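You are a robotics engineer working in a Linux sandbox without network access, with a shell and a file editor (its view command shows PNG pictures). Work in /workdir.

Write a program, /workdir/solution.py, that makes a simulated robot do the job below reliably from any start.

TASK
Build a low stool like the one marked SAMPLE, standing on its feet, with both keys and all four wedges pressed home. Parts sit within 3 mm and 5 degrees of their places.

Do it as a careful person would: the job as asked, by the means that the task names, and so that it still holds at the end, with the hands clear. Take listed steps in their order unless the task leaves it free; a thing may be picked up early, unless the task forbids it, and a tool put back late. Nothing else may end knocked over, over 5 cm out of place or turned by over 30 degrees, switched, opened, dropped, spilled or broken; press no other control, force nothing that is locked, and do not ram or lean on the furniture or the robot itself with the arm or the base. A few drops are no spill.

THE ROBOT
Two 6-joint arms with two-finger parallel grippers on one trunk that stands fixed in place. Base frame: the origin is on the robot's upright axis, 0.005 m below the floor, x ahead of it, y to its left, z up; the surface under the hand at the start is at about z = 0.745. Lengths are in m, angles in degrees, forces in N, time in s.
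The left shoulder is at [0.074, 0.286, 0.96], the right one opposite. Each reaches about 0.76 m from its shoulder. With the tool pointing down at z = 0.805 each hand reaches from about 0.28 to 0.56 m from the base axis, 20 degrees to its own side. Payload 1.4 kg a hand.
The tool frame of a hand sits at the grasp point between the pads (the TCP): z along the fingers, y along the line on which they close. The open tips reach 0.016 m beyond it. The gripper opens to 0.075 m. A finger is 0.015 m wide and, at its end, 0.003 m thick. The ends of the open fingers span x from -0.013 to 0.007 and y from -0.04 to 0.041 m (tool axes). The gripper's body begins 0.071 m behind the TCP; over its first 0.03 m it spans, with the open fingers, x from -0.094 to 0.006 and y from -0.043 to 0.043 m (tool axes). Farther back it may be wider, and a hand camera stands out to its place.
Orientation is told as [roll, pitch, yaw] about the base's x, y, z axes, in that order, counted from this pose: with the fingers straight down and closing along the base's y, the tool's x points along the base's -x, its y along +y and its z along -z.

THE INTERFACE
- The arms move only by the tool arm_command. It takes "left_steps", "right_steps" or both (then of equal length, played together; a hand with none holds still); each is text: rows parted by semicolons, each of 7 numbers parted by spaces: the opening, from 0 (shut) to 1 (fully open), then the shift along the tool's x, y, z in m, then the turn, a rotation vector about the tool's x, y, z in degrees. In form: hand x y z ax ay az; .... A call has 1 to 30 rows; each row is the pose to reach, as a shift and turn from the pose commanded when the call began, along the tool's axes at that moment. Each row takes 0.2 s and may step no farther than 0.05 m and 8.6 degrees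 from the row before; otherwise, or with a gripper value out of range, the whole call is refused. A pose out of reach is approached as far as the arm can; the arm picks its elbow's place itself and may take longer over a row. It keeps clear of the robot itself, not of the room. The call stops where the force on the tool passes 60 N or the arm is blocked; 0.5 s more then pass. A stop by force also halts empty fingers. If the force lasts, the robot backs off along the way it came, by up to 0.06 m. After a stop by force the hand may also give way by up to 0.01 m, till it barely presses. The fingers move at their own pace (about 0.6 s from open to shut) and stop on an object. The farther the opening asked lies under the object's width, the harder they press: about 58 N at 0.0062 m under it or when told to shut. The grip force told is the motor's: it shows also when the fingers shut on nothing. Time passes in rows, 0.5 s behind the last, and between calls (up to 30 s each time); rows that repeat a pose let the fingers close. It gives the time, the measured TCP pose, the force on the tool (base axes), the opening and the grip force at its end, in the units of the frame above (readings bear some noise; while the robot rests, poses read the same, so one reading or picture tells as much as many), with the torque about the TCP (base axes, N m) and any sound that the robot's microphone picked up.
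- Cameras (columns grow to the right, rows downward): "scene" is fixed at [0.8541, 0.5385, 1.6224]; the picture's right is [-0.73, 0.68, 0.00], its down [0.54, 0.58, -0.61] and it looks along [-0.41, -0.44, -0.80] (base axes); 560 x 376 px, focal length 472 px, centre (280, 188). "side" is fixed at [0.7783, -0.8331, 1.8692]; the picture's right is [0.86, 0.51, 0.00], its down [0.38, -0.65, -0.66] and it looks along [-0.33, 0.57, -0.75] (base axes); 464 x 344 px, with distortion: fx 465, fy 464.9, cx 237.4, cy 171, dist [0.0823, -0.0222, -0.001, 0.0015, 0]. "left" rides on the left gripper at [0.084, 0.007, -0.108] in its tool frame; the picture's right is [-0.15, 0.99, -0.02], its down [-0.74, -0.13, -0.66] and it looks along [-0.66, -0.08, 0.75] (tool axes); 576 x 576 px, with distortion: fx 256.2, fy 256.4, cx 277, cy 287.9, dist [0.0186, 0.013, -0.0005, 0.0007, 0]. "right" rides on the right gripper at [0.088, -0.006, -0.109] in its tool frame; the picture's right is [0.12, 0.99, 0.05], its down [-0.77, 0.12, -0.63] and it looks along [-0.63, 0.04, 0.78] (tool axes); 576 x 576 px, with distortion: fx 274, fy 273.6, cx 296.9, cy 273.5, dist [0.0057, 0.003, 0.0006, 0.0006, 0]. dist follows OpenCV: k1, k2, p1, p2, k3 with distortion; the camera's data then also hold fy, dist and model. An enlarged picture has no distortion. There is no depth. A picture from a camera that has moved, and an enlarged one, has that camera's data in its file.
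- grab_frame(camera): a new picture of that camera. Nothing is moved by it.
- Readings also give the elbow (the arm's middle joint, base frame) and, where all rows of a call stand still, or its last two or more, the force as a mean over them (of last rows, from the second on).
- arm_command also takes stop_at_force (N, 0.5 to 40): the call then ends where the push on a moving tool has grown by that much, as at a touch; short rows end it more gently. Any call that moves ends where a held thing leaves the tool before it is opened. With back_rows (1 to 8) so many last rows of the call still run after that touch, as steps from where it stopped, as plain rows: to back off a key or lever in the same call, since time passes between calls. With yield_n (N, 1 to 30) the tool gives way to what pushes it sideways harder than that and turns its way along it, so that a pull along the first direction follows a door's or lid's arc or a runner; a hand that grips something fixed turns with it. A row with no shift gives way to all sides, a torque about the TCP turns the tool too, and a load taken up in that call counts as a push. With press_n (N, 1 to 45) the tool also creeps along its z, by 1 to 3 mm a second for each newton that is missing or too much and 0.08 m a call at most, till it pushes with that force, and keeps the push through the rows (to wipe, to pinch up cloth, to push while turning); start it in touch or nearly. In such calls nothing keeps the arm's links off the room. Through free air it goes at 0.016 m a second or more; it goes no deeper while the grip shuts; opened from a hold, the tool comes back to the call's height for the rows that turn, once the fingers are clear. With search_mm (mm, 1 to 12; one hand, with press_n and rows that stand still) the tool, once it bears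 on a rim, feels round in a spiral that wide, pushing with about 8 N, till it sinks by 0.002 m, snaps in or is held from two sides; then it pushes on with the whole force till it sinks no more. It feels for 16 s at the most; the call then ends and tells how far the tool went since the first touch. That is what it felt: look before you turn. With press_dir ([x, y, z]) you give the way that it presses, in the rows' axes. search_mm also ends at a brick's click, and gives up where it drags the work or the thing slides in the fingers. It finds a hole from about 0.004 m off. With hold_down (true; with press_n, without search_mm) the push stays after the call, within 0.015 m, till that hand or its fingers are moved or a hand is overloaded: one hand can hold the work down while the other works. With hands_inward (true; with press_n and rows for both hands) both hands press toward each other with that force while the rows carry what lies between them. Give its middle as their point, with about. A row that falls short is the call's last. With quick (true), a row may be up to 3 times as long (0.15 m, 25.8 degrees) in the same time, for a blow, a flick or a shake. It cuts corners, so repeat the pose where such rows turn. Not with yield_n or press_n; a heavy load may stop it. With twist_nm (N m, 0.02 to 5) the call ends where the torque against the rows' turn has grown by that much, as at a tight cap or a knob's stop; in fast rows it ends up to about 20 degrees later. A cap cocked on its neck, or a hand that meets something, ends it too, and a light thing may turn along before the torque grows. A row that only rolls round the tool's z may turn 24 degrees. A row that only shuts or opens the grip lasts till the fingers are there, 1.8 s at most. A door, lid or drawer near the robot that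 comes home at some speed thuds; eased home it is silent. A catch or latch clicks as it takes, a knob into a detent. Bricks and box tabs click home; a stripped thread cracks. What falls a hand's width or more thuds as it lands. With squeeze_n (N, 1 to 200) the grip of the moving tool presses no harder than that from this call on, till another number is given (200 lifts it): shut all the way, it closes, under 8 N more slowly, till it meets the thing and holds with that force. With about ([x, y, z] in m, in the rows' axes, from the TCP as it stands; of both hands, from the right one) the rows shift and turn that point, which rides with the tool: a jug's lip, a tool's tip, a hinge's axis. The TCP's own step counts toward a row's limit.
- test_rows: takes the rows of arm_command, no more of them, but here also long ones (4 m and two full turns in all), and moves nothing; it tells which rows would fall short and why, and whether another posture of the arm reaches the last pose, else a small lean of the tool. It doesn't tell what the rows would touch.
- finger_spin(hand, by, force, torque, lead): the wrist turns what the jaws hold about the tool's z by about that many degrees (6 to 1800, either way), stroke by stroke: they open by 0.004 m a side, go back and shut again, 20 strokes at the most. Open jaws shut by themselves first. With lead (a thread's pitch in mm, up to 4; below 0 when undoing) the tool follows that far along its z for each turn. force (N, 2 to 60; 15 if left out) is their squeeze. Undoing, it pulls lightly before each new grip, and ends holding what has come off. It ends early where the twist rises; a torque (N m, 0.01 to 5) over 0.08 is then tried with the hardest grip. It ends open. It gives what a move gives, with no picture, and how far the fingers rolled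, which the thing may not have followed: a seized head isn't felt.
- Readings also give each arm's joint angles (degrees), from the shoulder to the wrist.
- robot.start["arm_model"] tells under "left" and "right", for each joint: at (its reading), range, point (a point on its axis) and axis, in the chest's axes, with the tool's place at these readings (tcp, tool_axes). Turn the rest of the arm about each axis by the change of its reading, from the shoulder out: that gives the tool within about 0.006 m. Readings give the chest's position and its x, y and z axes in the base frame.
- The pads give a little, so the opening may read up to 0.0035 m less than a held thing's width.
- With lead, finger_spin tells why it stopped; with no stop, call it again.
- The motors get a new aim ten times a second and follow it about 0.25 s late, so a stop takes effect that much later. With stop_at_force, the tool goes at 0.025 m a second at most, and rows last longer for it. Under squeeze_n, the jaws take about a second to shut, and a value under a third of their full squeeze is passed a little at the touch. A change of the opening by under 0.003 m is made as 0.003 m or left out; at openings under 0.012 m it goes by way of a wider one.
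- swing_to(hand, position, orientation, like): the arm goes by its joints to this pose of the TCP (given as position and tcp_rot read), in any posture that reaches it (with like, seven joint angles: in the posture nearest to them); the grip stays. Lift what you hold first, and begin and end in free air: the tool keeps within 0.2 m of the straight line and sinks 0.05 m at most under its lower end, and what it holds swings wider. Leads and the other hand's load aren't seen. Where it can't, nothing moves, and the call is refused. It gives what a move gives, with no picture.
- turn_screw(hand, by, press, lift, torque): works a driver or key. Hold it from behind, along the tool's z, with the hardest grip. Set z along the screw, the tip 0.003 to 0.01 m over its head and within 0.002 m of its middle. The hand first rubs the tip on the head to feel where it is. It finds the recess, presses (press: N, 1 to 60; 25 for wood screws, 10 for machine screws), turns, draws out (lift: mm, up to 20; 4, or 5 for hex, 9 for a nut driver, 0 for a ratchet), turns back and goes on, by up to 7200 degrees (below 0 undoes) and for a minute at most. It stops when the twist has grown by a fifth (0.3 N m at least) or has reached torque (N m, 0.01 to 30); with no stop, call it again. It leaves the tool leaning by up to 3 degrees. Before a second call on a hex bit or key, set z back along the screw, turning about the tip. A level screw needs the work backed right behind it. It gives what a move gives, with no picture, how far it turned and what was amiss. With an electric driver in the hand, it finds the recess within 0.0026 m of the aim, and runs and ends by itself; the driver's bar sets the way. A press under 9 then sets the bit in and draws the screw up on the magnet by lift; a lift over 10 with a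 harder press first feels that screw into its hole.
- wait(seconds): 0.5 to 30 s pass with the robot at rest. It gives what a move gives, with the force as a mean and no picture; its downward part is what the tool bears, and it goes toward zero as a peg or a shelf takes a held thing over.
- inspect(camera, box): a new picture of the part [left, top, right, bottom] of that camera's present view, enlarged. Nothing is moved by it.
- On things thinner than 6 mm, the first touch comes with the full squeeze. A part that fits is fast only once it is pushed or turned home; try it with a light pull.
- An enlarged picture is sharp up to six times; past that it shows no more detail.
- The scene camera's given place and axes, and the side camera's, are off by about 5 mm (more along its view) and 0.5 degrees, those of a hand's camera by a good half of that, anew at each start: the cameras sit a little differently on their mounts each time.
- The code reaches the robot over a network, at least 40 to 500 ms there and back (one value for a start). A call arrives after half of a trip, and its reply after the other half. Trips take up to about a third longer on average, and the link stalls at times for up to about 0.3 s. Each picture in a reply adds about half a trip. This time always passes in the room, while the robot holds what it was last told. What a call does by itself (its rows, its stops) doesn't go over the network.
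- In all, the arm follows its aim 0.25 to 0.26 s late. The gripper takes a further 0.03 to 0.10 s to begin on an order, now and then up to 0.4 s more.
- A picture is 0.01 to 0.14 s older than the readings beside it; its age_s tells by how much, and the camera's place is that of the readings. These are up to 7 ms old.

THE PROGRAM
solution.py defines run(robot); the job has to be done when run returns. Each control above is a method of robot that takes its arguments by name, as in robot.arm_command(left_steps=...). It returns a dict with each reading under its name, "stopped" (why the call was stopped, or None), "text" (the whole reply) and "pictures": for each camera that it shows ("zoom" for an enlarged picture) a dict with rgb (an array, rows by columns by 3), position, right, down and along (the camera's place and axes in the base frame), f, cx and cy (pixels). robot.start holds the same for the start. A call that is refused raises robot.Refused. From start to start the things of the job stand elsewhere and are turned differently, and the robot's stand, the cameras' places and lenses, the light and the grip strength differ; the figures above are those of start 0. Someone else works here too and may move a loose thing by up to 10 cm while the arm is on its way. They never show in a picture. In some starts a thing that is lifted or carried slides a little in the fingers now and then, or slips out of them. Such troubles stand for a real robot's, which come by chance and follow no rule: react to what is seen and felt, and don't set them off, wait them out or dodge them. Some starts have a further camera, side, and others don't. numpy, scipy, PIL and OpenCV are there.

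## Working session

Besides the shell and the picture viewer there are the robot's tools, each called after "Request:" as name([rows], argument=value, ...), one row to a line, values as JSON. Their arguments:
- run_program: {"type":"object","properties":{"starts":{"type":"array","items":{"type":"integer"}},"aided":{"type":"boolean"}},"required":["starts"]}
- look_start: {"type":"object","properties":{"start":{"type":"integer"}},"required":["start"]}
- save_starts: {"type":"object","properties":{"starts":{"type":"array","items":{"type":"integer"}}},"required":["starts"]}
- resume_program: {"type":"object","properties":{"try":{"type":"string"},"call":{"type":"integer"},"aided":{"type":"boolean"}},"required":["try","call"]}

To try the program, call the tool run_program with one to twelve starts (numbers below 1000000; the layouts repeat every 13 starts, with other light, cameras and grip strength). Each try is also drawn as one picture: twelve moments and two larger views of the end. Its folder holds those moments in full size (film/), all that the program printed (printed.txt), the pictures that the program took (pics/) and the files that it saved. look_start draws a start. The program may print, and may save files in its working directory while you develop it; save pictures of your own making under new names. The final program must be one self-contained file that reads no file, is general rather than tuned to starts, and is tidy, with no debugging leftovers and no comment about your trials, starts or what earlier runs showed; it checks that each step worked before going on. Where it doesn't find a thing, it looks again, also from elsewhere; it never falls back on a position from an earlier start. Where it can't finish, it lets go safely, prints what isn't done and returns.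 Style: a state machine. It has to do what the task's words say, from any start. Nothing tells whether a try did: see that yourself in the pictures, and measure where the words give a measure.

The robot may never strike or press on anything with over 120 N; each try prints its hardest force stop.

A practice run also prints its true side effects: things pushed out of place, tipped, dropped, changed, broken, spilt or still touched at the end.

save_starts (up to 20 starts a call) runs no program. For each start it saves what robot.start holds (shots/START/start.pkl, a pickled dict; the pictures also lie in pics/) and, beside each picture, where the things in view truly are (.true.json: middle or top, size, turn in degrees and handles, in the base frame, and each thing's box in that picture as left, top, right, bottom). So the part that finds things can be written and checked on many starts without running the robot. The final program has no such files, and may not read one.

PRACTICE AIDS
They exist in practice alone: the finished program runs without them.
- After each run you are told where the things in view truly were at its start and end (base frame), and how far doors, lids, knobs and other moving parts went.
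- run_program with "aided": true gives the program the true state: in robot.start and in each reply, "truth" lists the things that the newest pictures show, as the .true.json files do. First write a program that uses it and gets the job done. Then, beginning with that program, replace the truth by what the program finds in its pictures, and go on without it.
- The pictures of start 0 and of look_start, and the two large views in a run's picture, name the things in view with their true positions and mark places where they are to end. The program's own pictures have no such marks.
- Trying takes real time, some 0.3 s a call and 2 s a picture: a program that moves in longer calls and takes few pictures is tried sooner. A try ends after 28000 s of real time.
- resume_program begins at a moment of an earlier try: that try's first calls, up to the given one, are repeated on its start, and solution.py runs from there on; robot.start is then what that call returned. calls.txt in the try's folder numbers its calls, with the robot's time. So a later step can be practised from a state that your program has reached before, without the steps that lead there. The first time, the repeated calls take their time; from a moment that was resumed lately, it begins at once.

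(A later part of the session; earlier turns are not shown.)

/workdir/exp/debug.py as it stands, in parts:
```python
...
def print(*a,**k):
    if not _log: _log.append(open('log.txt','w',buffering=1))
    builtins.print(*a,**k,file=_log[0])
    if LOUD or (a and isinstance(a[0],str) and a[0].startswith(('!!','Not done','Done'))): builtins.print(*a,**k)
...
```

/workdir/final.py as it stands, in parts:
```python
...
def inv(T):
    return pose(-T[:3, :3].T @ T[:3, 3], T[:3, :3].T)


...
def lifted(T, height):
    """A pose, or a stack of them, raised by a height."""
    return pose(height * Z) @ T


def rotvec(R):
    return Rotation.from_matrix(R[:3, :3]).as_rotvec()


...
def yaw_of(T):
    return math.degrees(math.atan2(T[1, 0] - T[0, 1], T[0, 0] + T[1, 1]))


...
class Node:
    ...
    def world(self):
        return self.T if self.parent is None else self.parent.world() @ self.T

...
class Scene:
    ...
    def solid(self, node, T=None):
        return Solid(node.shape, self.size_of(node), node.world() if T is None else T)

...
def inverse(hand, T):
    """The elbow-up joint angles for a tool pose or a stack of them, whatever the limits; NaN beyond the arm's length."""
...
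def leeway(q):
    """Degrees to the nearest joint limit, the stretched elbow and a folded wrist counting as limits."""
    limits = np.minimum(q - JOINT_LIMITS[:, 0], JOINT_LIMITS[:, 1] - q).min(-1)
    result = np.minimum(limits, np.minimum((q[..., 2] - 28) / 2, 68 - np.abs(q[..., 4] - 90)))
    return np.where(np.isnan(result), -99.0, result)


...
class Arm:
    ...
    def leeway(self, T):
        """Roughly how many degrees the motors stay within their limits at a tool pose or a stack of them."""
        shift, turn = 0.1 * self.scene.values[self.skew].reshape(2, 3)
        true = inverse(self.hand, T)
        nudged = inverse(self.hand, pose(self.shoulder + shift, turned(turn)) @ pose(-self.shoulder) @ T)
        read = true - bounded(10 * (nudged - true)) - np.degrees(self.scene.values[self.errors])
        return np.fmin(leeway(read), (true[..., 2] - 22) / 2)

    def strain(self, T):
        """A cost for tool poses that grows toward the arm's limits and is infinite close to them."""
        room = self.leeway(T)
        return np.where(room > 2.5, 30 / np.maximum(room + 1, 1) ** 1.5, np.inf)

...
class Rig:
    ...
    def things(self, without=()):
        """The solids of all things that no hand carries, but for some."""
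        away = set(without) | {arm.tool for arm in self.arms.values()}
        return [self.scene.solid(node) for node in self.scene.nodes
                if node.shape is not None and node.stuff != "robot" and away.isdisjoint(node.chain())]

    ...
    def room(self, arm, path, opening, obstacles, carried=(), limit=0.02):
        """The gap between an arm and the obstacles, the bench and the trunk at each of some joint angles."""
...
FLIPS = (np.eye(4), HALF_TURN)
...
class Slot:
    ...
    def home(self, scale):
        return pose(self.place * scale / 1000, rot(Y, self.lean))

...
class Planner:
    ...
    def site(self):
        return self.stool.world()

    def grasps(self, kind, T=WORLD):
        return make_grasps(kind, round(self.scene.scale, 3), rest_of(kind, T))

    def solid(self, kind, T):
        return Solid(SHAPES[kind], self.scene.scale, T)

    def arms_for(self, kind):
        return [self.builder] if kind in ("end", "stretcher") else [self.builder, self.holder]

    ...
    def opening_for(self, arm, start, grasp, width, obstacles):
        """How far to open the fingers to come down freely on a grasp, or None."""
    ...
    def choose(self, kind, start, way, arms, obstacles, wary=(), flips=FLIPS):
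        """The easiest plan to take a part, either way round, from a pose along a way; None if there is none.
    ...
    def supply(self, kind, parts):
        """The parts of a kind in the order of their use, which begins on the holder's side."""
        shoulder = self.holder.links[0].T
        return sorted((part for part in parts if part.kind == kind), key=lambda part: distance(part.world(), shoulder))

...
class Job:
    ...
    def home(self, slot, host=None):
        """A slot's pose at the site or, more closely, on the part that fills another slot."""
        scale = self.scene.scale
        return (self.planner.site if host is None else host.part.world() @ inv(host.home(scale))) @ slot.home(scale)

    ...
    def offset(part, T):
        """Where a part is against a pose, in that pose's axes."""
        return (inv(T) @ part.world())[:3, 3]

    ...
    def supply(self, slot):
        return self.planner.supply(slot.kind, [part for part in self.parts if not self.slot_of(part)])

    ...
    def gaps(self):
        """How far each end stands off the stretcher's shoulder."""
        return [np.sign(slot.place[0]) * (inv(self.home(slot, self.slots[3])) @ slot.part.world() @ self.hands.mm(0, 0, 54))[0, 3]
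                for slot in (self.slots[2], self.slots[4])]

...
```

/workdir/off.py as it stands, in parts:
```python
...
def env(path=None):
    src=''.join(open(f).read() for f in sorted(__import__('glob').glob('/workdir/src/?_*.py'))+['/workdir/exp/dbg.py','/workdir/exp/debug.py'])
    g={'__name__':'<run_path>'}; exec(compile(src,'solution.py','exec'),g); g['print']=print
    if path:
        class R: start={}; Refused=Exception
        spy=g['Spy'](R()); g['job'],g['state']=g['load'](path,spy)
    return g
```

```bash
cd /workdir && cat src/e_arm.py; cat off.py; cat exp/dbg.py exp/debug.py; cat mkd.sh mkfinal.sh
```

```text
# ----------------------------------------------------------------------------
# The arms. The left one is the mirror image of the right one.
# ----------------------------------------------------------------------------

JOINT_LIMITS = np.array([[-148, 173], [-88, 118], [2, 175], [-88, 88], [2, 178], [-118, 118]], float)
JOINT_AXES = (Z, Y, Y, Y, X, Y)
JOINT_PLACES = np.array([(0.06, -0.3, 0.96), (0.02, 0, 0), (0, 0, 0.264), (-0.06, 0, 0.245), (0, 0, 0.074), (0, 0, 0)])
FLANGE = pose((0.044, 0.1663, 0), np.array([[1, 0, 0], [0, 0, 1], [0, -1, 0]], float))
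MIRROR = np.diag([1.0, -1.0, 1.0, 1.0])
FULL_OPENING = 0.075
# How far a joint trails its command through friction, and the link its motor through play (degrees).
FRICTION = np.array([0.08, 0.24, 0.08, 0.42, 0.52, 0.55])
BACKLASH = np.array([0.1, 0.06, 0.02, 0.06, 0.11, 0.09])
STIFFNESS = np.array([360.0, 360.0, 370.0, 21.0, 21.0, 21.0])
FLEX = 6000.0  # newtons per metre by which the links bend beyond what the motors read
# The links' masses (frame, kg, centre), and the degrees per newton metre by which their weight bends each joint.
MASSES = ((1, 1.47, (0, 0, 0.13)), (2, 0.98, (-0.05, 0, 0.12)), (3, 0.47, (-0.05, 0, 0.06)), (4, 0.4, (0, 0.036, 0)),
          (6, 0.75, (-0.044, 0, -0.11)))
SAG = {"left": np.array([0, 0.04, 0.025, 0.63, 1.8, 0]), "right": np.array([0, 0.04, 0.02, 0.45, 0.88, 0])}
MOST_SKEW = 8.6  # degrees by which a shift of the whole workspace can set a joint off
# What is left unexplained of each joint's angle, with an empty and with a full hand (degrees).
WANDER = np.array([[0.11, 0.04, 0.05, 0.09, 0.07, 0.06], [0.11, 0.09, 0.1, 0.18, 0.15, 0.12]])


def joint_frames(hand, q):
    """The frames behind the six joints, then the tool's."""
    frames, T = [], np.eye(4)
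    for place, (i, j), angle in zip(JOINT_PLACES, ((0, 1), (2, 0), (2, 0), (2, 0), (1, 2), (2, 0)), np.radians(q)):
        step = pose(place)
        step[i, i] = step[j, j] = math.cos(angle)
        step[j, i], step[i, j] = math.sin(angle), -math.sin(angle)
        T = T @ step
        frames.append(T)
    frames = np.array(frames + [T @ FLANGE])
    return MIRROR @ frames @ MIRROR if hand == "left" else frames


def forward(hand, q):
    return joint_frames(hand, q)[-1]


def joint_axes(hand, frames):
    axes = np.array(JOINT_AXES) * ((-1, 1, -1) if hand == "left" else 1)
    return np.einsum("nij,nj->ni", frames[:6, :3, :3], axes)


def jacobian(hand, frames, point):
    """Shift of a point on the tool (m) and turn of the tool (rad) per radian of each joint."""
    axes = joint_axes(hand, frames)
    return np.hstack([np.cross(axes, point - frames[:6, :3, 3]), axes]).T


def sag(hand, frames):
    """The angles by which the arm's weight bends its joints beyond what they read."""
    moments = sum(mass * (apply(frames[link], centre) - frames[:6, :3, 3]) * (np.arange(6) <= link)[:, None]
                  for link, mass, centre in MASSES)
    return SAG[hand] * -9.81 * np.cross(joint_axes(hand, frames), moments)[:, 2]


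def bounded(angles):
    return angles / np.maximum(np.abs(angles).max(-1, keepdims=True) / MOST_SKEW, 1)


def inverse(hand, T):
    """The elbow-up joint angles for a tool pose or a stack of them, whatever the limits; NaN beyond the arm's length."""
    if hand == "left":
        T = MIRROR @ T @ MIRROR
    x_axis, z_axis = T[..., :3, 0], T[..., :3, 2]
    wx, wy, wz = np.moveaxis(T[..., :3, 3] - 0.044 * x_axis - 0.1663 * z_axis - JOINT_PLACES[0], -1, 0)
    swing = np.arctan2(wy, wx)
    c, s = np.cos(swing), np.sin(swing)
    (xo, xs), (zo, zs) = ((c * v[..., 0] + s * v[..., 1], c * v[..., 1] - s * v[..., 0]) for v in (x_axis, z_axis))
    side = np.arccos(np.clip(zs, -1, 1))
    pitch = np.arctan2(zo, z_axis[..., 2]) % (2 * math.pi)
    c, s = np.cos(pitch), np.sin(pitch)
    roll = np.arctan2(xs * np.sin(side) - (s * xo + c * x_axis[..., 2]) * zs, c * xo - s * x_axis[..., 2])
    out, up = np.hypot(wx, wy) - 0.02 - 0.074 * s, wz - 0.074 * c
    upper, fore = 0.264, math.hypot(0.06, 0.245)
    cosine = (out * out + up * up - upper * upper - fore * fore) / (2 * upper * fore)
    bend = np.arccos(np.where(np.abs(cosine) > 1, np.nan, cosine))
    shoulder = np.arctan2(out, up) - np.arctan2(fore * np.sin(bend), upper + fore * cosine)
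    elbow = bend + math.atan2(0.06, 0.245)
    return np.degrees(np.stack([swing, shoulder, elbow, pitch - shoulder - elbow, side, roll], -1))


def leeway(q):
    """Degrees to the nearest joint limit, the stretched elbow and a folded wrist counting as limits."""
    limits = np.minimum(q - JOINT_LIMITS[:, 0], JOINT_LIMITS[:, 1] - q).min(-1)
    result = np.minimum(limits, np.minimum((q[..., 2] - 28) / 2, 68 - np.abs(q[..., 4] - 90)))
    return np.where(np.isnan(result), -99.0, result)


def tool_pose(p, yaw=0.0, tilt=0.0, roll=0.0):
    """Fingers down, turned by yaw, then leaning forward by tilt and sideways by roll."""
    return pose(p, rot(Z, yaw) @ rot(Y, -tilt) @ rot(X, roll) @ DOWN)


class Arm:
    """One arm: where it truly is, learnt from its camera, and commands that allow for its friction."""

    def __init__(self, robot, scene, hand):
        self.scene, self.hand, self.side = scene, hand, 1 if hand == "left" else -1
        self.shoulder = JOINT_PLACES[0] * (1, -self.side, 1)
        self.errors = scene.reserve(np.radians([0.5, 0.35, 0.4, 2.5, 1.7, 2.5]))
        self.wander = scene.reserve(np.radians(WANDER[0]))
        self.skew = scene.reserve(scene.spread((2, 2, 1.5), (0.15, 0.35, 0.15)))
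        scene.values[[self.skew[4], self.errors[1]]] = np.radians([-0.9, 0.35])
        # The joints may be off by degrees, yet in mid-reach the fingertips are off by millimetres only.
        usual = tool_pose((0.42, 0.3 * self.side, 0.85))
        scene.tie(self.skew[:3], self.errors, -jacobian(hand, joint_frames(hand, inverse(hand, usual)), usual[:3, 3])[:3])
        self.tool = scene.add(Node(hand + " tool", None, np.eye(4)))
        self.tool.slot = np.r_[self.errors, self.wander, self.skew]
        self.mount = inv(self.read_pose(robot.start)) @ camera_pose(robot.start["pictures"][hand])
        self.camera = scene.add(Node(hand, self.tool, self.mount), 3.0, 0.35)
        self.palm = scene.add(Node(hand + " palm", self.tool, np.eye(4), palm_shape(self.mount), "robot"))
        self.fingers = [scene.add(Node(hand + " finger", self.tool, np.eye(4), finger_shape(side), "robot"))
                        for side in (1, -1)]
        self.links = [scene.add(Node(hand + " link", None, np.eye(4), shape, "robot")) for shape in link_shapes()]
        self.q = np.delete(np.array(robot.start[hand + "_joint angles"], float), 2)
        self.lean, self.lead = np.zeros(6), np.zeros(6)
        self.aim = self.q.copy()
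        self.grip, self.width, self.force = 1.0, FULL_OPENING, np.zeros(3)
        self.load, self.gripped, self.fumbles = None, 0.0, 0
        self.source = self.way_out = None
        self.sense(robot.start)

    def read_pose(self, reply):
        turn = Rotation.from_euler("xyz", reply[self.hand + "_tcp_rot"], degrees=True).as_matrix()
        return pose(reply[self.hand + "_position"], turn @ DOWN)

    def sense(self, reply):
        self.width = reply[self.hand + "_width"]
        self.force = np.array(reply.get(self.hand + "_mean force", reply[self.hand + "_ft_force"]), float)
        q = inverse(self.hand, self.read_pose(reply))
        listed = np.delete(np.array(reply[self.hand + "_joint angles"], float), 2)
        self.locate(q if np.abs(q - listed).max() < 0.5 else listed)

    def sense_picture(self, data):
        """A hand's picture carries a newer reading of that hand."""
        q = inverse(self.hand, camera_pose(data) @ inv(self.mount))
        if np.abs(q - self.q).max() < 3:
            self.locate(q)

    def locate(self, q):
        """Pose the arm's nodes from read joint angles; what has moved is known less well."""
        scene = self.scene
        keep = np.exp(-np.abs(q - self.q) / 3.0 - 0.02)
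        scene.values = scene.values.copy()
        scene.values[self.wander] *= keep
        scene.cov[self.wander, :] *= keep[:, None]
        scene.cov[:, self.wander] *= keep
        scene.cov[self.wander, self.wander] += (1 - keep ** 2) * np.radians(WANDER[int(self.load is not None)]) ** 2
        self.q = q
        frames = joint_frames(self.hand, self.joints())
        T = self.tool.T = frames[-1]
        local = np.kron(np.eye(2), T[:3, :3].T) @ jacobian(self.hand, frames, T[:3, 3])
        nudged = self.skewing(joint_frames(self.hand, q), 1e-5 * np.eye(7, 6))
        self.tool.basis = np.hstack([local, local, local @ np.radians(nudged[:6] - nudged[6]).T / 1e-5])
        for link, frame in zip(self.links, frames[1:4]):
            link.T = frame
        gap = self.width if self.load is None else self.gripped
        for finger, side in zip(self.fingers, (1, -1)):
            finger.T = pose((0, side * gap / 2, 0))

    def skewing(self, frames, nudges=0.0):
        """The angles by which the joints are off through the shift and turn of the whole workspace."""
        point, twist = frames[-1, :3, 3], np.eye(6)
        twist[:3, 3:] = np.cross(np.eye(3), point - self.shoulder).T
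        effect = np.linalg.lstsq(jacobian(self.hand, frames, point), twist, rcond=None)[0]
        return bounded(np.degrees((self.scene.values[self.skew] + nudges) @ effect.T))

    def error(self, q):
        """True joint angles less read ones, at some read ones."""
        values, frames = self.scene.values, joint_frames(self.hand, q)
        steady = np.degrees(values[self.errors] + values[self.wander]) - BACKLASH * self.lean
        return steady + sag(self.hand, frames) + self.skewing(frames)

    def joints(self):
        return self.q + self.error(self.q)

    def reading(self, true):
        """What the motors would read at some true joint angles."""
        q = true
        for _ in range(12):
            miss = true - q - self.error(q)
            q = q + 0.85 * miss
            if np.abs(miss).max() < 0.01:
                break
        return q

    def leeway(self, T):
        """Roughly how many degrees the motors stay within their limits at a tool pose or a stack of them."""
        shift, turn = 0.1 * self.scene.values[self.skew].reshape(2, 3)
        true = inverse(self.hand, T)
        nudged = inverse(self.hand, pose(self.shoulder + shift, turned(turn)) @ pose(-self.shoulder) @ T)
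        read = true - bounded(10 * (nudged - true)) - np.degrees(self.scene.values[self.errors])
        return np.fmin(leeway(read), (true[..., 2] - 22) / 2)

    def strain(self, T):
        """A cost for tool poses that grows toward the arm's limits and is infinite close to them."""
        room = self.leeway(T)
        return np.where(room > 2.5, 30 / np.maximum(room + 1, 1) ** 1.5, np.inf)

    def trim(self, gain=1.0):
        """At rest in free air: correct the reckoned command by the reading."""
        self.aim = self.aim + gain * (self.q + FRICTION * self.lean - self.aim)

    def yielding(self, force, point):
        """The angles by which the command must lead the joints for a point of the tool to push with a force."""
        return np.degrees(jacobian(self.hand, joint_frames(self.hand, self.joints()), point)[:3].T @ force / STIFFNESS)

    def hand_bodies(self, tools, opening):
        """The hand's solids at a stack of tool poses, each with the extra room that it should get."""
        for finger, side in zip(self.fingers, (1, -1)):
            yield Solid(finger.shape, 1.0, tools @ pose((0, side * opening / 2, 0))), 0.0
        yield Solid(self.palm.shape, 1.0, tools), 0.003

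    def bodies(self, path, opening, carried=()):
        """The same for the whole arm and its load along a path of joint angles."""
        frames = np.array([joint_frames(self.hand, q) for q in path])
        yield from self.hand_bodies(frames[:, -1], opening)
        for shape, size, T in carried:
            yield Solid(shape, size, frames[:, -1] @ T), 0.0
        for index, link in enumerate(self.links):
            yield Solid(link.shape, 1.0, frames[:, index + 1]), 0.008

    def solids(self, q, opening):
        return [Solid(shape, size, T[0]) for (shape, size, T), _ in self.bodies([q], opening)]

    def rows(self, path, leads=()):
        """Rows that take the true joints along a path, the command leading them by some angles."""
        last, at = self.aim, self.joints()
        rows = []
        for q, self.lead in itertools.zip_longest(path, leads, fillvalue=np.zeros(6)):
            self.lean = np.clip(self.lean + (q - at) / (0.25 * FRICTION), -1, 1)
            at = q
            aim = self.reading(q) + FRICTION * self.lean + self.lead
            aim = np.clip(aim, JOINT_LIMITS[:, 0] + 0.3, JOINT_LIMITS[:, 1] - 0.3)
            rows += [(step, self.lean) for step in self._steps(last, aim)]
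            last = aim
        return rows

    def _steps(self, start, goal):
        """Joint angles from start to goal, close enough together for a row each."""
        for count in itertools.count(int(np.abs(goal - start).max() / 9.0) + 1):
            steps = np.linspace(start, goal, count + 1)
            tools = [forward(self.hand, q) for q in steps]
            if all(distance(A, B) < 0.045 and angle_between(A, B) < 7.8 for A, B in zip(tools, tools[1:])):
                return steps[1:]

    def text(self, rows):
        origin = inv(forward(self.hand, self.aim))
        steps = [origin @ forward(self.hand, aim) for aim, _ in rows]
        return "; ".join(" ".join("%.6f" % v for v in (self.grip, *T[:3, 3], *np.degrees(rotvec(T)))) for T in steps)
"""offline helper: load the debug build and a state pickle"""
import os
os.environ['OMP_NUM_THREADS']=os.environ['OPENBLAS_NUM_THREADS']='1'
import sys,runpy,types
def env(path=None):
    src=''.join(open(f).read() for f in sorted(__import__('glob').glob('/workdir/src/?_*.py'))+['/workdir/exp/dbg.py','/workdir/exp/debug.py'])
    g={'__name__':'<run_path>'}; exec(compile(src,'solution.py','exec'),g); g['print']=print
    if path:
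        class R: start={}; Refused=Exception
        spy=g['Spy'](R()); g['job'],g['state']=g['load'](path,spy)
    return g
def overlay(scene,view,k=1.5):
    im=cv2.resize(view.rgb,None,fx=k,fy=k,interpolation=cv2.INTER_CUBIC)
    im=(255*(im/255.)**0.8).astype(np.uint8)
    m=scene.marks(view,3.0)
    if len(m):
        o,s=scene.match(view,m,3.0)
        for p,a,b in zip(m.pixel,o,s):
            c=(0,255,0) if abs(a)<1.0 and b>0.2 else (0,120,255) if b<=0.2 else (255,0,255)
            x,y=np.round((p+0.5)*k-0.5).astype(int); im[y,x]=c; im[y,min(x+1,im.shape[1]-1)]=c
    return im
def show(ims,out='m.png',cols=2):
    from PIL import Image
    w=max(i.shape[1] for i in ims);rows=[ims[i:i+cols] for i in range(0,len(ims),cols)]
    W=np.zeros((sum(max(i.shape[0] for i in r) for r in rows),w*min(cols,len(ims)),3),np.uint8);y=0
    for r in rows:
        for j,i in enumerate(r): W[y:y+i.shape[0],j*w:j*w+i.shape[1]]=i
        y+=max(i.shape[0] for i in r)
    Image.fromarray(W).save(out)
def rep(r): return ' '.join('%s:%.2f/%d'%(n.kind,a,b) for n,(a,b) in r.items())


import pickle,time,copy
np.set_printoptions(precision=1,suppress=True,linewidth=190)
KIND={'stool foot':'foot','stool end':'end','stool stretcher':'stretcher','seat board':'board','tusk key':'key','tenon wedge':'wedge'}
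import builtins
_log=[]
def print(*a,**k):
    if not _log: _log.append(open('log.txt','w',buffering=1))
    builtins.print(*a,**k,file=_log[0])
    if LOUD or (a and isinstance(a[0],str) and a[0].startswith(('!!','Not done','Done'))): builtins.print(*a,**k)
LOUD=False
class Spy:
    def __init__(s,robot): s._r=robot; s.start=robot.start; s.Refused=robot.Refused; s.truth=robot.start.get('truth'); s.n=0; s.t=0
    def __getattr__(s,k):
        if k.startswith('__'): raise AttributeError(k)
        def f(**kw):
            r=getattr(s._r,k)(**kw); s.n+=1
            if r.get('truth'): s.truth=r['truth']
            if 'left_position' in r:
                with open('readings.txt','a') as f: f.write('%d %s rows %s '%(s.n,k,[(h[0],kw[h+'_steps'].count(';')+1) for h in HANDS if h+'_steps' in kw])+' '.join('%s p%s F%s w%.1f g%.0f'%(h[0],np.array(r[h+'_position'])*1000,np.array(r.get(h+'_mean force',r[h+'_ft_force'])),r[h+'_width']*1000,r[h+'_grasp_force']) for h in HANDS if h+'_steps' in kw)+'\n')
            if 'heard' in r['text'] and 'heard' not in r: print('KEYS',list(r))
            for l in r['text'].split('\n'):
                if not l.startswith(('time','left_','right_','chest','left joints','right joints','truth')) and 'left_position' in r and l.strip(): print('   >> [%d]'%s.n,l[:200])
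            return r
        return f
class Debug:
    n=0; t0=time.time()
    def __gt__(s,o): return False
    def looked(s,hands,views,report,subjects):
        sc=hands.scene; robot=hands.rig.robot; out=[]
        for n in subjects:
            t='%s %.2f/%d'%(n.kind,*report.get(n,(0,0)))
            if robot.truth and n.shape:
                c=apply(n.world(),n.shape.middle*sc.scale); ts=[x for x in robot.truth if KIND.get(x['name'])==n.kind]
                if ts:
                    x=min(ts,key=lambda x:np.linalg.norm(x['centre']-c)); t+=' e%s z%s t%s'%((c-x['centre'])*1000,np.round(1000*(x['foot_top_z'][0]-s.z0),1),x.get('tilt'))
            out.append(t)
        print('  look %d [%d] %s'%(s.n,robot.n,''.join(v.camera.kind[:2].replace('le','L').replace('ri','R').replace('sc','c').replace('si','s') for v in views)),' | '.join(out),s.inno,'  low:',rep({n:v for n,v in report.items() if v[0]<0.55 and v[1]>5 and n not in subjects}))
        show([np.pad(o,((0,576-o.shape[0]),(0,576-o.shape[1]),(0,0))) for o in (overlay(sc,v,1)[:576,:576] for v in views)],'look%03d.jpg'%s.n,min(3,len(views))); s.n+=1
    def moved(s,rig,node,a,b,after,how):
        sa,w=a[node]; sb=b.get(node,(0,0))[0]
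        if sb>sa+0.04+1.5/w:
            D=inv(after[0][rig.scene.nodes.index(node)])@node.T
            print('   MOVED',node.kind,'in',node.parent.kind,'%.2f->%.2f/%d'%(sa,sb,w),D[:3,3]*1000,np.degrees(rotvec(D)),how)
    def plan(s,part,p):
        print(' PLAN',part.kind,p.arm.hand,'at',apply(p.grasp,PAD)*1000,'close','xyz'[np.abs(p.grasp[:3,1]).argmax()],'tilt',round(math.degrees(math.asin(np.clip(-p.grasp[2,0],-1,1)))),'to',p.way[-1][:3,3]*1000,round(yaw_of(p.way[-1])))
    def setback(s,job,e):
        import traceback
        print('!! [%d]'%job.rig.robot.n,str(e)[:90],[f.name for f in traceback.extract_tb(e.__traceback__)][1:4],[a.load.kind for a in job.rig.arms.values() if a.load])
    def final(s,job):
        for sl in job.slots: print('   final',sl.kind,job.offset(sl.part,job.home(sl))*1000,np.degrees(rotvec(inv(job.home(sl))@sl.part.world())),sl.pushes,sl.driven)
    def state(s,job,state):
        robot=job.rig.robot
        print('STATE',state.__name__,'call',robot.n,'real %.0f cpu %.0f'%(time.time()-s.t0,time.process_time()),'scale %.3f floor %.1f'%(job.scene.scale,job.rig.floor()*1000))
        if state.__name__ in ('next_step','recover','search'): dump(job,state.__name__,'state_%03d.pkl'%robot.n)
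def dump(job,name,path):
    class P(pickle.Pickler):
        def persistent_id(s,o):
            if isinstance(o,Spy): return ('robot',)
            for k,v in SHAPES.items():
                if o is v: return ('shape',k)
            if isinstance(o,type) and globals().get(o.__name__) is o and o.__module__==Job.__module__: return ('class',o.__name__)
        def reducer_override(s,o):
            if type(o).__module__==Job.__module__ and not isinstance(o,type):
                if isinstance(o,tuple): return type(o),tuple(o)
                return object.__new__,(type(o),),o.__dict__
            return NotImplemented
    r=job.rig.robot
    start={k:v for k,v in r.start.items()}
    with open(path,'wb') as f: P(f).dump((job,name,r.n,Debug.n if 0 else DEBUG.n,DEBUG.z0,start))
def load(path,robot):
    class U(pickle.Unpickler):
        def persistent_load(s,p): return robot if p[0]=='robot' else SHAPES[p[1]] if p[0]=='shape' else globals()[p[1]]
    job,name,robot.n,DEBUG.n,DEBUG.z0,robot.start=U(open(path,'rb')).load()
    for sl in job.slots:
        if 'snapped' in sl.__dict__: sl.driven=sl.__dict__.pop('snapped'); sl.pushes=0
    return job,getattr(job,name)
DEBUG=Debug()
_fit=Rig.fit
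def fit(self,views,*a,**k):
    sc=self.scene; v0=sc.values.copy(); P=sc.cov.copy(); cams={n:self.cameras[n].world() for n in HANDS}
    r=_fit(self,views,*a,**k); DEBUG.inno=''
    for n,arm in self.arms.items():
        if any(v.camera is arm.camera for v in views):
            H=np.zeros((6,len(P))); H[:,arm.tool.slot]=arm.tool.basis
            d=H@(sc.values-v0); DEBUG.inno+=' %s:chi%.0f/%.1fmm'%(n[0],d@np.linalg.solve(H@P@H.T,d),1000*np.linalg.norm(d[:3]))
    return r
Rig.fit=fit
RESUME=None
_run=run
def run(robot):
    robot=Spy(robot); DEBUG.z0=robot.truth[0]['foot_top_z'][0] if robot.truth else 0.74
    if robot.truth and not RESUME: DEBUG.z0=[t for t in robot.truth if t['name']=='seat board'][0]['foot_top_z'][0]; print('true floor',DEBUG.z0,'scale',[t for t in robot.truth if t['name']=='seat board'][0]['size'][0]/.28)
    try:
        if RESUME:
            now=dict(robot.start)
            def miss(p):
                job,_=load(p,robot); return sum(np.abs(a.q-np.delete(np.array(now[h+'_joint angles']),2)).sum() for h,a in job.rig.arms.items())
            job,state=load(min(RESUME.split(),key=miss),robot); job.run(state)
        else: _run(robot)
    except Exception as e:
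        import traceback; print(traceback.format_exc())
        print('!! CRASH [%d]'%robot.n,repr(e),[f.name for f in traceback.extract_tb(e.__traceback__)][2:])
#!/bin/bash
# debug build; optional arg: state pickles (space separated) to resume from
cd /workdir; cat src/?_*.py exp/dbg.py exp/debug.py > solution.py
if [ -n "$1" ]; then echo "RESUME='$(realpath $1 | tr '\n' ' ')'" >> solution.py; fi
shift; for f in "$@"; do cat $f >> solution.py; done
python3 -m py_compile solution.py
#!/bin/bash
cd /workdir; cat src/?_*.py | grep -v '^\s*if DEBUG' > final.py
python3 -m py_compile final.py && python3 lint.py final.py; grep -n DEBUG final.py; wc -l final.py
[ "$1" = use ] && cp final.py solution.py
true
```

```bash
cd /workdir && ls runs/043_start15 | grep state | tr '\n' ' '; grep -n "state\|Setback\|site" runs/043_start15/log.txt | head -70 | cut -c1-160
```

```text
state_028.pkl state_047.pkl state_064.pkl state_081.pkl state_100.pkl state_111.pkl state_133.pkl state_147.pkl state_157.pkl state_190.pkl state_199.pkl state_210.pkl state_224.pkl state_249.pkl state_251.pkl state_256.pkl state_258.pkl state_262.pkl state_264.pkl state_268.pkl state_270.pkl state_274.pkl state_276.pkl state_280.pkl state_282.pkl state_286.pkl state_288.pkl state_292.pkl state_294.pkl state_298.pkl 16:STATE choose_site call 30 real 70 cpu 11 scale 0.930 floor 736.1
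17:sites 61 [26.  26.7 27.4 27.5 27.5]
22:STATE clear_site call 32 real 92 cpu 21 scale 0.930 floor 736.1
31:STATE clear_site call 49 real 128 cpu 23 scale 0.929 floor 736.6
40:STATE clear_site call 66 real 167 cpu 27 scale 0.928 floor 736.6
49:STATE clear_site call 83 real 201 cpu 29 scale 0.928 floor 736.6
133:Setback in shift_part: no key can be brought to its place
140:Setback in shift_part: no key can be brought to its place
147:Setback in shift_part: no key can be brought to its place
154:Setback in shift_part: no key can be brought to its place
161:Setback in shift_part: no key can be brought to its place
168:Setback in shift_part: no key can be brought to its place
175:Setback in shift_part: no key can be brought to its place
182:Setback in shift_part: no key can be brought to its place
189:Setback in shift_part: no key can be brought to its place
```

```bash
cd /workdir && cat > t50.py <<'EOF'
import off,numpy as np
g=off.env('runs/043_start15/state_249.pkl'); globals().update({k:v for k,v in g.items() if not k.startswith('__')})
job=g['job']; rig=job.rig; pl=job.planner
print('site',pl.site[:3,3]*1000,yaw_of(pl.site))
for sl in job.slots[5:]:
    if sl.kind=='board': continue
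    way=job.way(sl)
    gr=pl.grasps(sl.kind)
    for part in job.supply(sl):
        p=pl.choose(sl.kind,part.world(),way,pl.arms_for(sl.kind),rig.things([part]))
        print(sl.kind,sl.place,way[-1][:3,3]*1000,'part',part.world()[:3,3]*1000,p and p.arm.hand)
        if not p:
            for arm in rig.arms.values():
                for flip in FLIPS:
                    poses=np.array([part.world(),lifted(part.world(),0.045),*way@flip])
                    L=arm.leeway(poses[:,None]@gr.T); b=L.min(0).argsort()[::-1][:2]
                    print('    ',arm.hand,[(i,L[:,i].round(1)) for i in b])
EOF
python3 t50.py
```

```text
site [440.8  60.4 735.7] -80.00578822651589
key [-109.8    0.    59.6] [422.9 162.1 812.8] part [ 493.8 -146.   739.5] None
     left [(np.int64(9), array([17.5, 16.1, 12.5, 12.6])), (np.int64(8), array([12.2,  9.9, 18.8, 18.8]))]
     left [(np.int64(7), array([  4.2,  -0.9, -15. , -15.2])), (np.int64(8), array([ 12.2,   9.9, -19.3, -19.4]))]
     right [(np.int64(29), array([43.8, 46. , 16.9, 18.4])), (np.int64(19), array([14. , 14. , 14.1, 15.8]))]
     right [(np.int64(8), array([-4.2, -5.6,  8.1, 10.3])), (np.int64(10), array([ 8.7,  4.7, -7.7, -7.6]))]
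key [-109.8    0.    59.6] [422.9 162.1 812.8] part [ 500.7 -201.2  739.4] None
     left [(np.int64(9), array([ 3. , -0.4, 12.5, 12.6])), (np.int64(39), array([-99., -99., -99., -99.]))]
     left [(np.int64(9), array([  3. ,  -0.4, -23.8, -23.9])), (np.int64(39), array([-99. , -99. ,  38.9,  36.9]))]
     right [(np.int64(29), array([40.5, 42.7, 16.9, 18.4])), (np.int64(19), array([14. , 14. , 14.1, 15.8]))]
     right [(np.int64(8), array([ 3.8,  3.9,  8.1, 10.3])), (np.int64(9), array([-1.4, -1.4, 14.1, 15.8]))]
key [109.8   0.   59.6] [458.7 -41.4 812.9] part [ 493.8 -146.   739.5] right
key [109.8   0.   59.6] [458.7 -41.4 812.9] part [ 500.7 -201.2  739.4] right
wedge [-95. -34. 138.] [394.6 142.4 869.3] part [ 437.6 -108.9  743.1] left
wedge [-95. -34. 138.] [394.6 142.4 869.3] part [ 443.3 -153.3  743.1] right
wedge [-95. -34. 138.] [394.6 142.4 869.3] part [ 448.7 -197.4  743.1] right
wedge [-95. -34. 138.] [394.6 142.4 869.3] part [ 454.4 -241.6  743.1] right
wedge [-95.  34. 138.] [456.7 153.4 869.3] part [ 437.6 -108.9  743.1] left
wedge [-95.  34. 138.] [456.7 153.4 869.3] part [ 443.3 -153.3  743.1] right
wedge [-95.  34. 138.] [456.7 153.4 869.3] part [ 448.7 -197.4  743.1] right
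wedge [-95.  34. 138.] [456.7 153.4 869.3] part [ 454.4 -241.6  743.1] right
wedge [ 95. -34. 138.] [424.8 -32.2 869.3] part [ 437.6 -108.9  743.1] right
wedge [ 95. -34. 138.] [424.8 -32.2 869.3] part [ 443.3 -153.3  743.1] right
wedge [ 95. -34. 138.] [424.8 -32.2 869.3] part [ 448.7 -197.4  743.1] right
wedge [ 95. -34. 138.] [424.8 -32.2 869.3] part [ 454.4 -241.6  743.1] right
wedge [ 95.  34. 138.] [486.9 -21.2 869.3] part [ 437.6 -108.9  743.1] right
wedge [ 95.  34. 138.] [486.9 -21.2 869.3] part [ 443.3 -153.3  743.1] right
wedge [ 95.  34. 138.] [486.9 -21.2 869.3] part [ 448.7 -197.4  743.1] right
wedge [ 95.  34. 138.] [486.9 -21.2 869.3] part [ 454.4 -241.6  743.1] right
```

```bash
cd /workdir && cat > t51.py <<'EOF'
import off,numpy as np
g=off.env('runs/043_start15/state_249.pkl'); globals().update({k:v for k,v in g.items() if not k.startswith('__')})
job=g['job']; rig=job.rig; pl=job.planner
sl=job.slots[5]
way=job.way(sl); gr=pl.grasps('key')
print('gaps',np.array(job.gaps())*1000)
for s in job.slots[:5]: print(s.kind,job.offset(s.part,job.home(s))*1000,np.degrees(rotvec(inv(job.home(s))@s.part.world())))
for part in job.supply(sl):
    start=part.world(); obstacles=rig.things([part])
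    for arm in rig.arms.values():
        for flip in FLIPS:
            poses=np.array([start,lifted(start,0.045),*way@flip])
            st=arm.strain(poses[:,None]@gr.T); c=gr.cost+st[:2].max(0)+st[2:].max(0)
            for i in np.flatnonzero(np.isfinite(c)):
                grasp=flip@gr.T[i]; w=gr.width[i]
                path=inverse(arm.hand,way@grasp)
                r=rig.room(arm,path,w+0.008,obstacles,limit=0.01)
                r0=rig.room(arm,path,w,obstacles,limit=0.01)
                o=pl.opening_for(arm,start@flip,grasp,w,[*obstacles,pl.solid('key',start)])
                print(arm.hand,i,'w %.1f c %.1f'%(w*1000,c[i]),r*1000,r0*1000,o)
EOF
python3 t51.py; cat src/c_parts.py | sed -n 1,102p
```

```text
gaps [-0.  0.]
foot [0.7 0.  0.1] [-0.   0.2  0.1]
foot [-0.5 -0.4  0. ] [-0.  -0.4  0. ]
end [0.6 0.3 0. ] [-0.  -0.6  0.1]
stretcher [-0.   0.  -0.4] [ 0. -0.  0.]
end [-0.1 -0.3  0. ] [0.  0.2 0. ]
left 8 w 9.3 c 3.2 [6.5 2.8] [10.   2.8] None
left 9 w 9.3 c 3.7 [6.5 2.5] [10.   2.5] None
right 18 w 9.3 c 3.5 [5.7 0.8] [8.6 2.9] 0.02928
right 19 w 9.3 c 3.7 [5.4 0. ] [8.4 2.5] 0.02928
right 28 w 15.3 c 3.9 [10.  -1.7] [10.  -1.7] 0.035312
right 29 w 15.3 c 4.1 [10. -3.] [10.  -3.3] 0.035312
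right 18 w 9.3 c 3.5 [5.7 0.8] [8.6 2.9] 0.02928
right 19 w 9.3 c 3.7 [5.4 0. ] [8.4 2.5] 0.02928
right 28 w 15.3 c 3.9 [10.  -1.7] [10.  -1.7] 0.035312
right 29 w 15.3 c 4.2 [10. -3.] [10.  -3.3] 0.035312
right 8 w 9.3 c 6.0 [5.7 0.8] [8.6 2.9] None


# ----------------------------------------------------------------------------
# The stool's parts, the racks and the robot, in millimetres at scale 1.
# In the stool's frame x runs along the stretcher, y across and z up from the bench.
# ----------------------------------------------------------------------------


def make_part_shapes():
    def prong(side):
        levels = ((10, 0.4, 15, 114), (10, 2.4, 15, 127.2), (8, 2.83, 13, 130))
        return loft(*[(-x, x, 34 + side * inner, 34 + side * outer, z) for x, inner, outer, z in levels])

    toe = np.vstack([box(-21, 21, 35.4, 66, 0, 24), box(-21, 21, 82, 82, 0, 12)[:4], [(21, 82, 0), (21, 82, 12)]])
    nose = np.vstack([box(119, 137, -12, 12, 7, 37), [(141, y, z) for y in (-9.2, 9.2) for z in (9.8, 34.2)]])
    stub = loft((-8, 8, -33, 33, -18), (-10, 10, -35, 35, -15), (-10, 10, -35, 35, 0))
    pieces = {
        "foot": mirrored([np.unique(toe, axis=0)], Y) + mirrored([box(10.4, 21, -35.4, 35.4, 0, 24)], X)
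        + [box(-10.4, 10.4, -35.4, 35.4, 0, 5)],
        "end": mirrored([box(-10, 10, 12.4, 63, 0, 110), box(-10, 10, 19, 49, 110, 114), prong(1), prong(-1)], Y)
        + [box(-10, 10, -12.4, 12.4, 0, 38.6), box(-10, 10, -12.4, 12.4, 69.4, 110), stub],
        "stretcher": [box(-85, 85, -12, 12, 0, 44)]
        + mirrored([box(85, 103, -12, 12, 7, 37), nose] + mirrored([box(103, 119, 5.4, 12, 7, 37)], Y), X),
        "board": [box(-84.6, 84.6, -28, 28, 0, 18)]
        + mirrored([box(105.4, 140, -28, 28, 0, 18)] + mirrored([box(84.6, 105.4, 15.4, 28, 0, 18)], Y), X),
        "key": [loft((-4.75, 4.75, -5, 5, 0), (-8.75, 8.75, -5, 5, 64))],
        "wedge": [loft((-9.5, 9.5, -0.65, 0.65, 0), (-9.5, 9.5, -3.63, 3.63, 36))],
        "end rack": [box(-65, 65, -52, 52, 0, 22)],
        "key rack": [box(-95, 95, -47.5, 47.5, 0, 22)],
        "racked ends": mirrored([box(30, 50, -63, 63, 0, 140)], X),
    }
    trestle = [np.vstack(mirrored([toe], Y)) + (95, 0, 0), box(85, 105, -63, 63, 24, 134), box(105, 141, -12, 12, 63, 93),
               loft((105, 114.5, -5, 5, 57), (105, 122.5, -5, 5, 121))]
    seat = [box(-140, 140, 6, 62, 134, 152)] + mirrored([box(85, 105, 19, 49, 152, 154), box(85.5, 104.5, 31, 37, 154, 172)], X)
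    pieces["sample"] = mirrored(trestle, X) + mirrored(seat, Y) + [box(-85, 85, -12, 12, 56, 100)]
    return {kind: Shape(solid) for kind, solid in pieces.items()}


SHAPES = make_part_shapes()
PINS = ("key", "wedge")  # the parts of dark wood
# The ways in which a part may rest, upright first.
RESTS = {"foot": [np.eye(3), rot(Y, 90), rot(Y, 180)], "board": [np.eye(3)], "stretcher": [np.eye(3), rot(X, 90)],
         "end": [np.eye(3), rot(Y, 90)], "key": [np.eye(3), rot(X, 90), rot(Y, 86.4)], "wedge": [np.eye(3), rot(X, 85.3)]}


def rest_of(kind, T):
    """Which of its rests a part at a pose is nearest to."""
    return int(np.argmax([R[2] @ T[2, :3] for R in RESTS[kind]]))


def lying_pose(shape, scale, rest):
    """The pose of a shape that rests in some way on the plane z = 0, its middle over the origin."""
    corners = shape.corners @ rest.T * scale
    low, high = corners.min(0), corners.max(0)
    return pose(-np.r_[(low + high)[:2] / 2, low[2]], rest)


def half_turn(kind, scale, axis):
    """Half a turn of a part about its middle."""
    middle = SHAPES[kind].middle * scale
    return pose(middle, rot(axis, 180)) @ pose(-middle)


def plainest(kind, scale, T):
    """Of the poses in which a part looks the same, the one nearest to a listed rest."""
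    twins = [T] + [T @ half_turn(kind, scale, axis) for axis in ((X, Y, Z) if kind in ("board", "stretcher") else (Z,))]
    return max(twins, key=lambda twin: max(R[2] @ twin[2, :3] for R in RESTS[kind]))


def drum(x, radius, z0, z1):
    ring = np.radians(np.arange(22.5, 360, 45))
    return np.array([(x + radius * math.cos(a), radius * math.sin(a), z) for a in ring for z in (z0, z1)])


def finger_shape(side):
    """One finger in tool axes, with its pad at y = 0."""
    levels = [(-4, 0, 2.2, 16), (-25, 0, 6.5, -9), (-44, 0.7, 14, -27), (-64, 1.3, 19.5, -40),
              (-95, 2, 25, -52), (-95, 2, 25, -70)]
    rings = [(back, 7, side * inner, side * outer, z) for back, inner, outer, z in levels]
    return Shape([loft(a, b) for a, b in zip(rings, rings[1:])], 0.005, creases=False)


def palm_shape(mount):
    """The gripper's body with its camera on a stalk, in tool axes."""
    lens = apply(pose(mount[:3, 3] * 1000, mount[:3, :3]), box(-11, 11, -11, 11, -21, 4))
    _, y, z = lens.mean(0)
    stalk = box(-16, lens[:, 0].mean() - 8, min(y, 0) - 5, max(y, 0) + 5, z - 7, z + 3)
    return Shape([box(-95, 7, -43, 43, -88, -61), box(-94, -70, -18, 18, -107, -88), drum(-44, 32, -198, -88),
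                  lens, stalk], 0.01, creases=False)


def link_shapes():
    """Upper arm, forearm and wrist, each in the frame of the joint that drives it."""
    return [Shape(pieces, 0.02, creases=False) for pieces in (
        [box(-40, 40, -45, 45, -40, 300)],
        [box(-92, 36, -42, 42, -38, 70), box(-92, -28, -36, 36, 70, 278)],
        [box(-34, 34, -36, 36, -32, 45), box(-98, -30, -32, 32, 20, 110)])]


def trunk_shape():
    return Shape([box(-110, 160, -450, 450, 815, 900), box(-80, 80, -80, 80, 0, 815), box(-90, 20, -50, 50, 900, 1500)]
                 + mirrored([box(10, 110, 250, 350, 900, 1000)], Y), 0.03, creases=False)
```

```bash
cd /workdir && cat kf.py; python3 kf.py runs/043_start{13,14,16,17,18,19,21,23,24,25} | cut -c1-900
```

```text
import sys,re
for d in sys.argv[1:]:
    print('==',d); on=False; out=''
    for l in open('runs/%s/log.txt'%d):
        if 'PLAN key' in l or (on and 'PLAN end' in l): on=True; out+='\n '+' '.join(l.split()[1:3])+' '+l[l.index('close'):l.index(' to ')]+': '
        if on and 'PLAN board' in l or "key doesn't go home" in l: break
        m=re.search(r'sink left (\S+) force \[(.*?)\]',l)
        if on and m: out+='%s/%.0f '%(m[1],float(m[2].split()[2]))
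        m=re.match(r'   pin \[(.*?)\] \[(.*?)\]',l)
        if on and m: out+=' <x%s z%s l%s>\n      '%(m[1].split()[0],m[1].split()[2],m[2].split()[1])
        if on and '>>' in l: out+=l.strip()[:60]
    print(re.sub(r'\n\s*\n','\n',out))
== runs/043_start13Traceback (most recent call last):
  File "/workdir/kf.py", line 4, in <module>
    for l in open('runs/%s/log.txt'%d):
             ~~~~^^^^^^^^^^^^^^^^^^^^^
FileNotFoundError: [Errno 2] No such file or directory: 'runs/runs/043_start13/log.txt'
```

```bash
cd /workdir && cat fin.py; python3 fin.py runs/043_start{13,14,16,17,18,19,20,21,23,24,25}; ls runs/043_start13 | grep -v "look\|state"
```

```text
import sys,re,numpy as np
for d in sys.argv[1:]:
    L=[l for l in open('runs/%s/log.txt'%d) if l.startswith('   final')][-13:]
    print(d,' '.join('%s(%s|%.0f)'%(m[1][0],','.join('%.1f'%float(v) for v in m[2].split()),np.linalg.norm([float(v) for v in m[3].split()])) for m in (re.match(r'   final (\w+) \[(.*?)\] \[(.*?)\]',l) for l in L)).replace('-0.0','0').replace('0.0','0').replace('0.','.'))
calls.txt
film
film.png
log.txt
pics
printed.txt
readings.txt
solution.pyTraceback (most recent call last):
  File "/workdir/fin.py", line 3, in <module>
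    L=[l for l in open('runs/%s/log.txt'%d) if l.startswith('   final')][-13:]
                  ~~~~^^^^^^^^^^^^^^^^^^^^^
FileNotFoundError: [Errno 2] No such file or directory: 'runs/runs/043_start13/log.txt'
```

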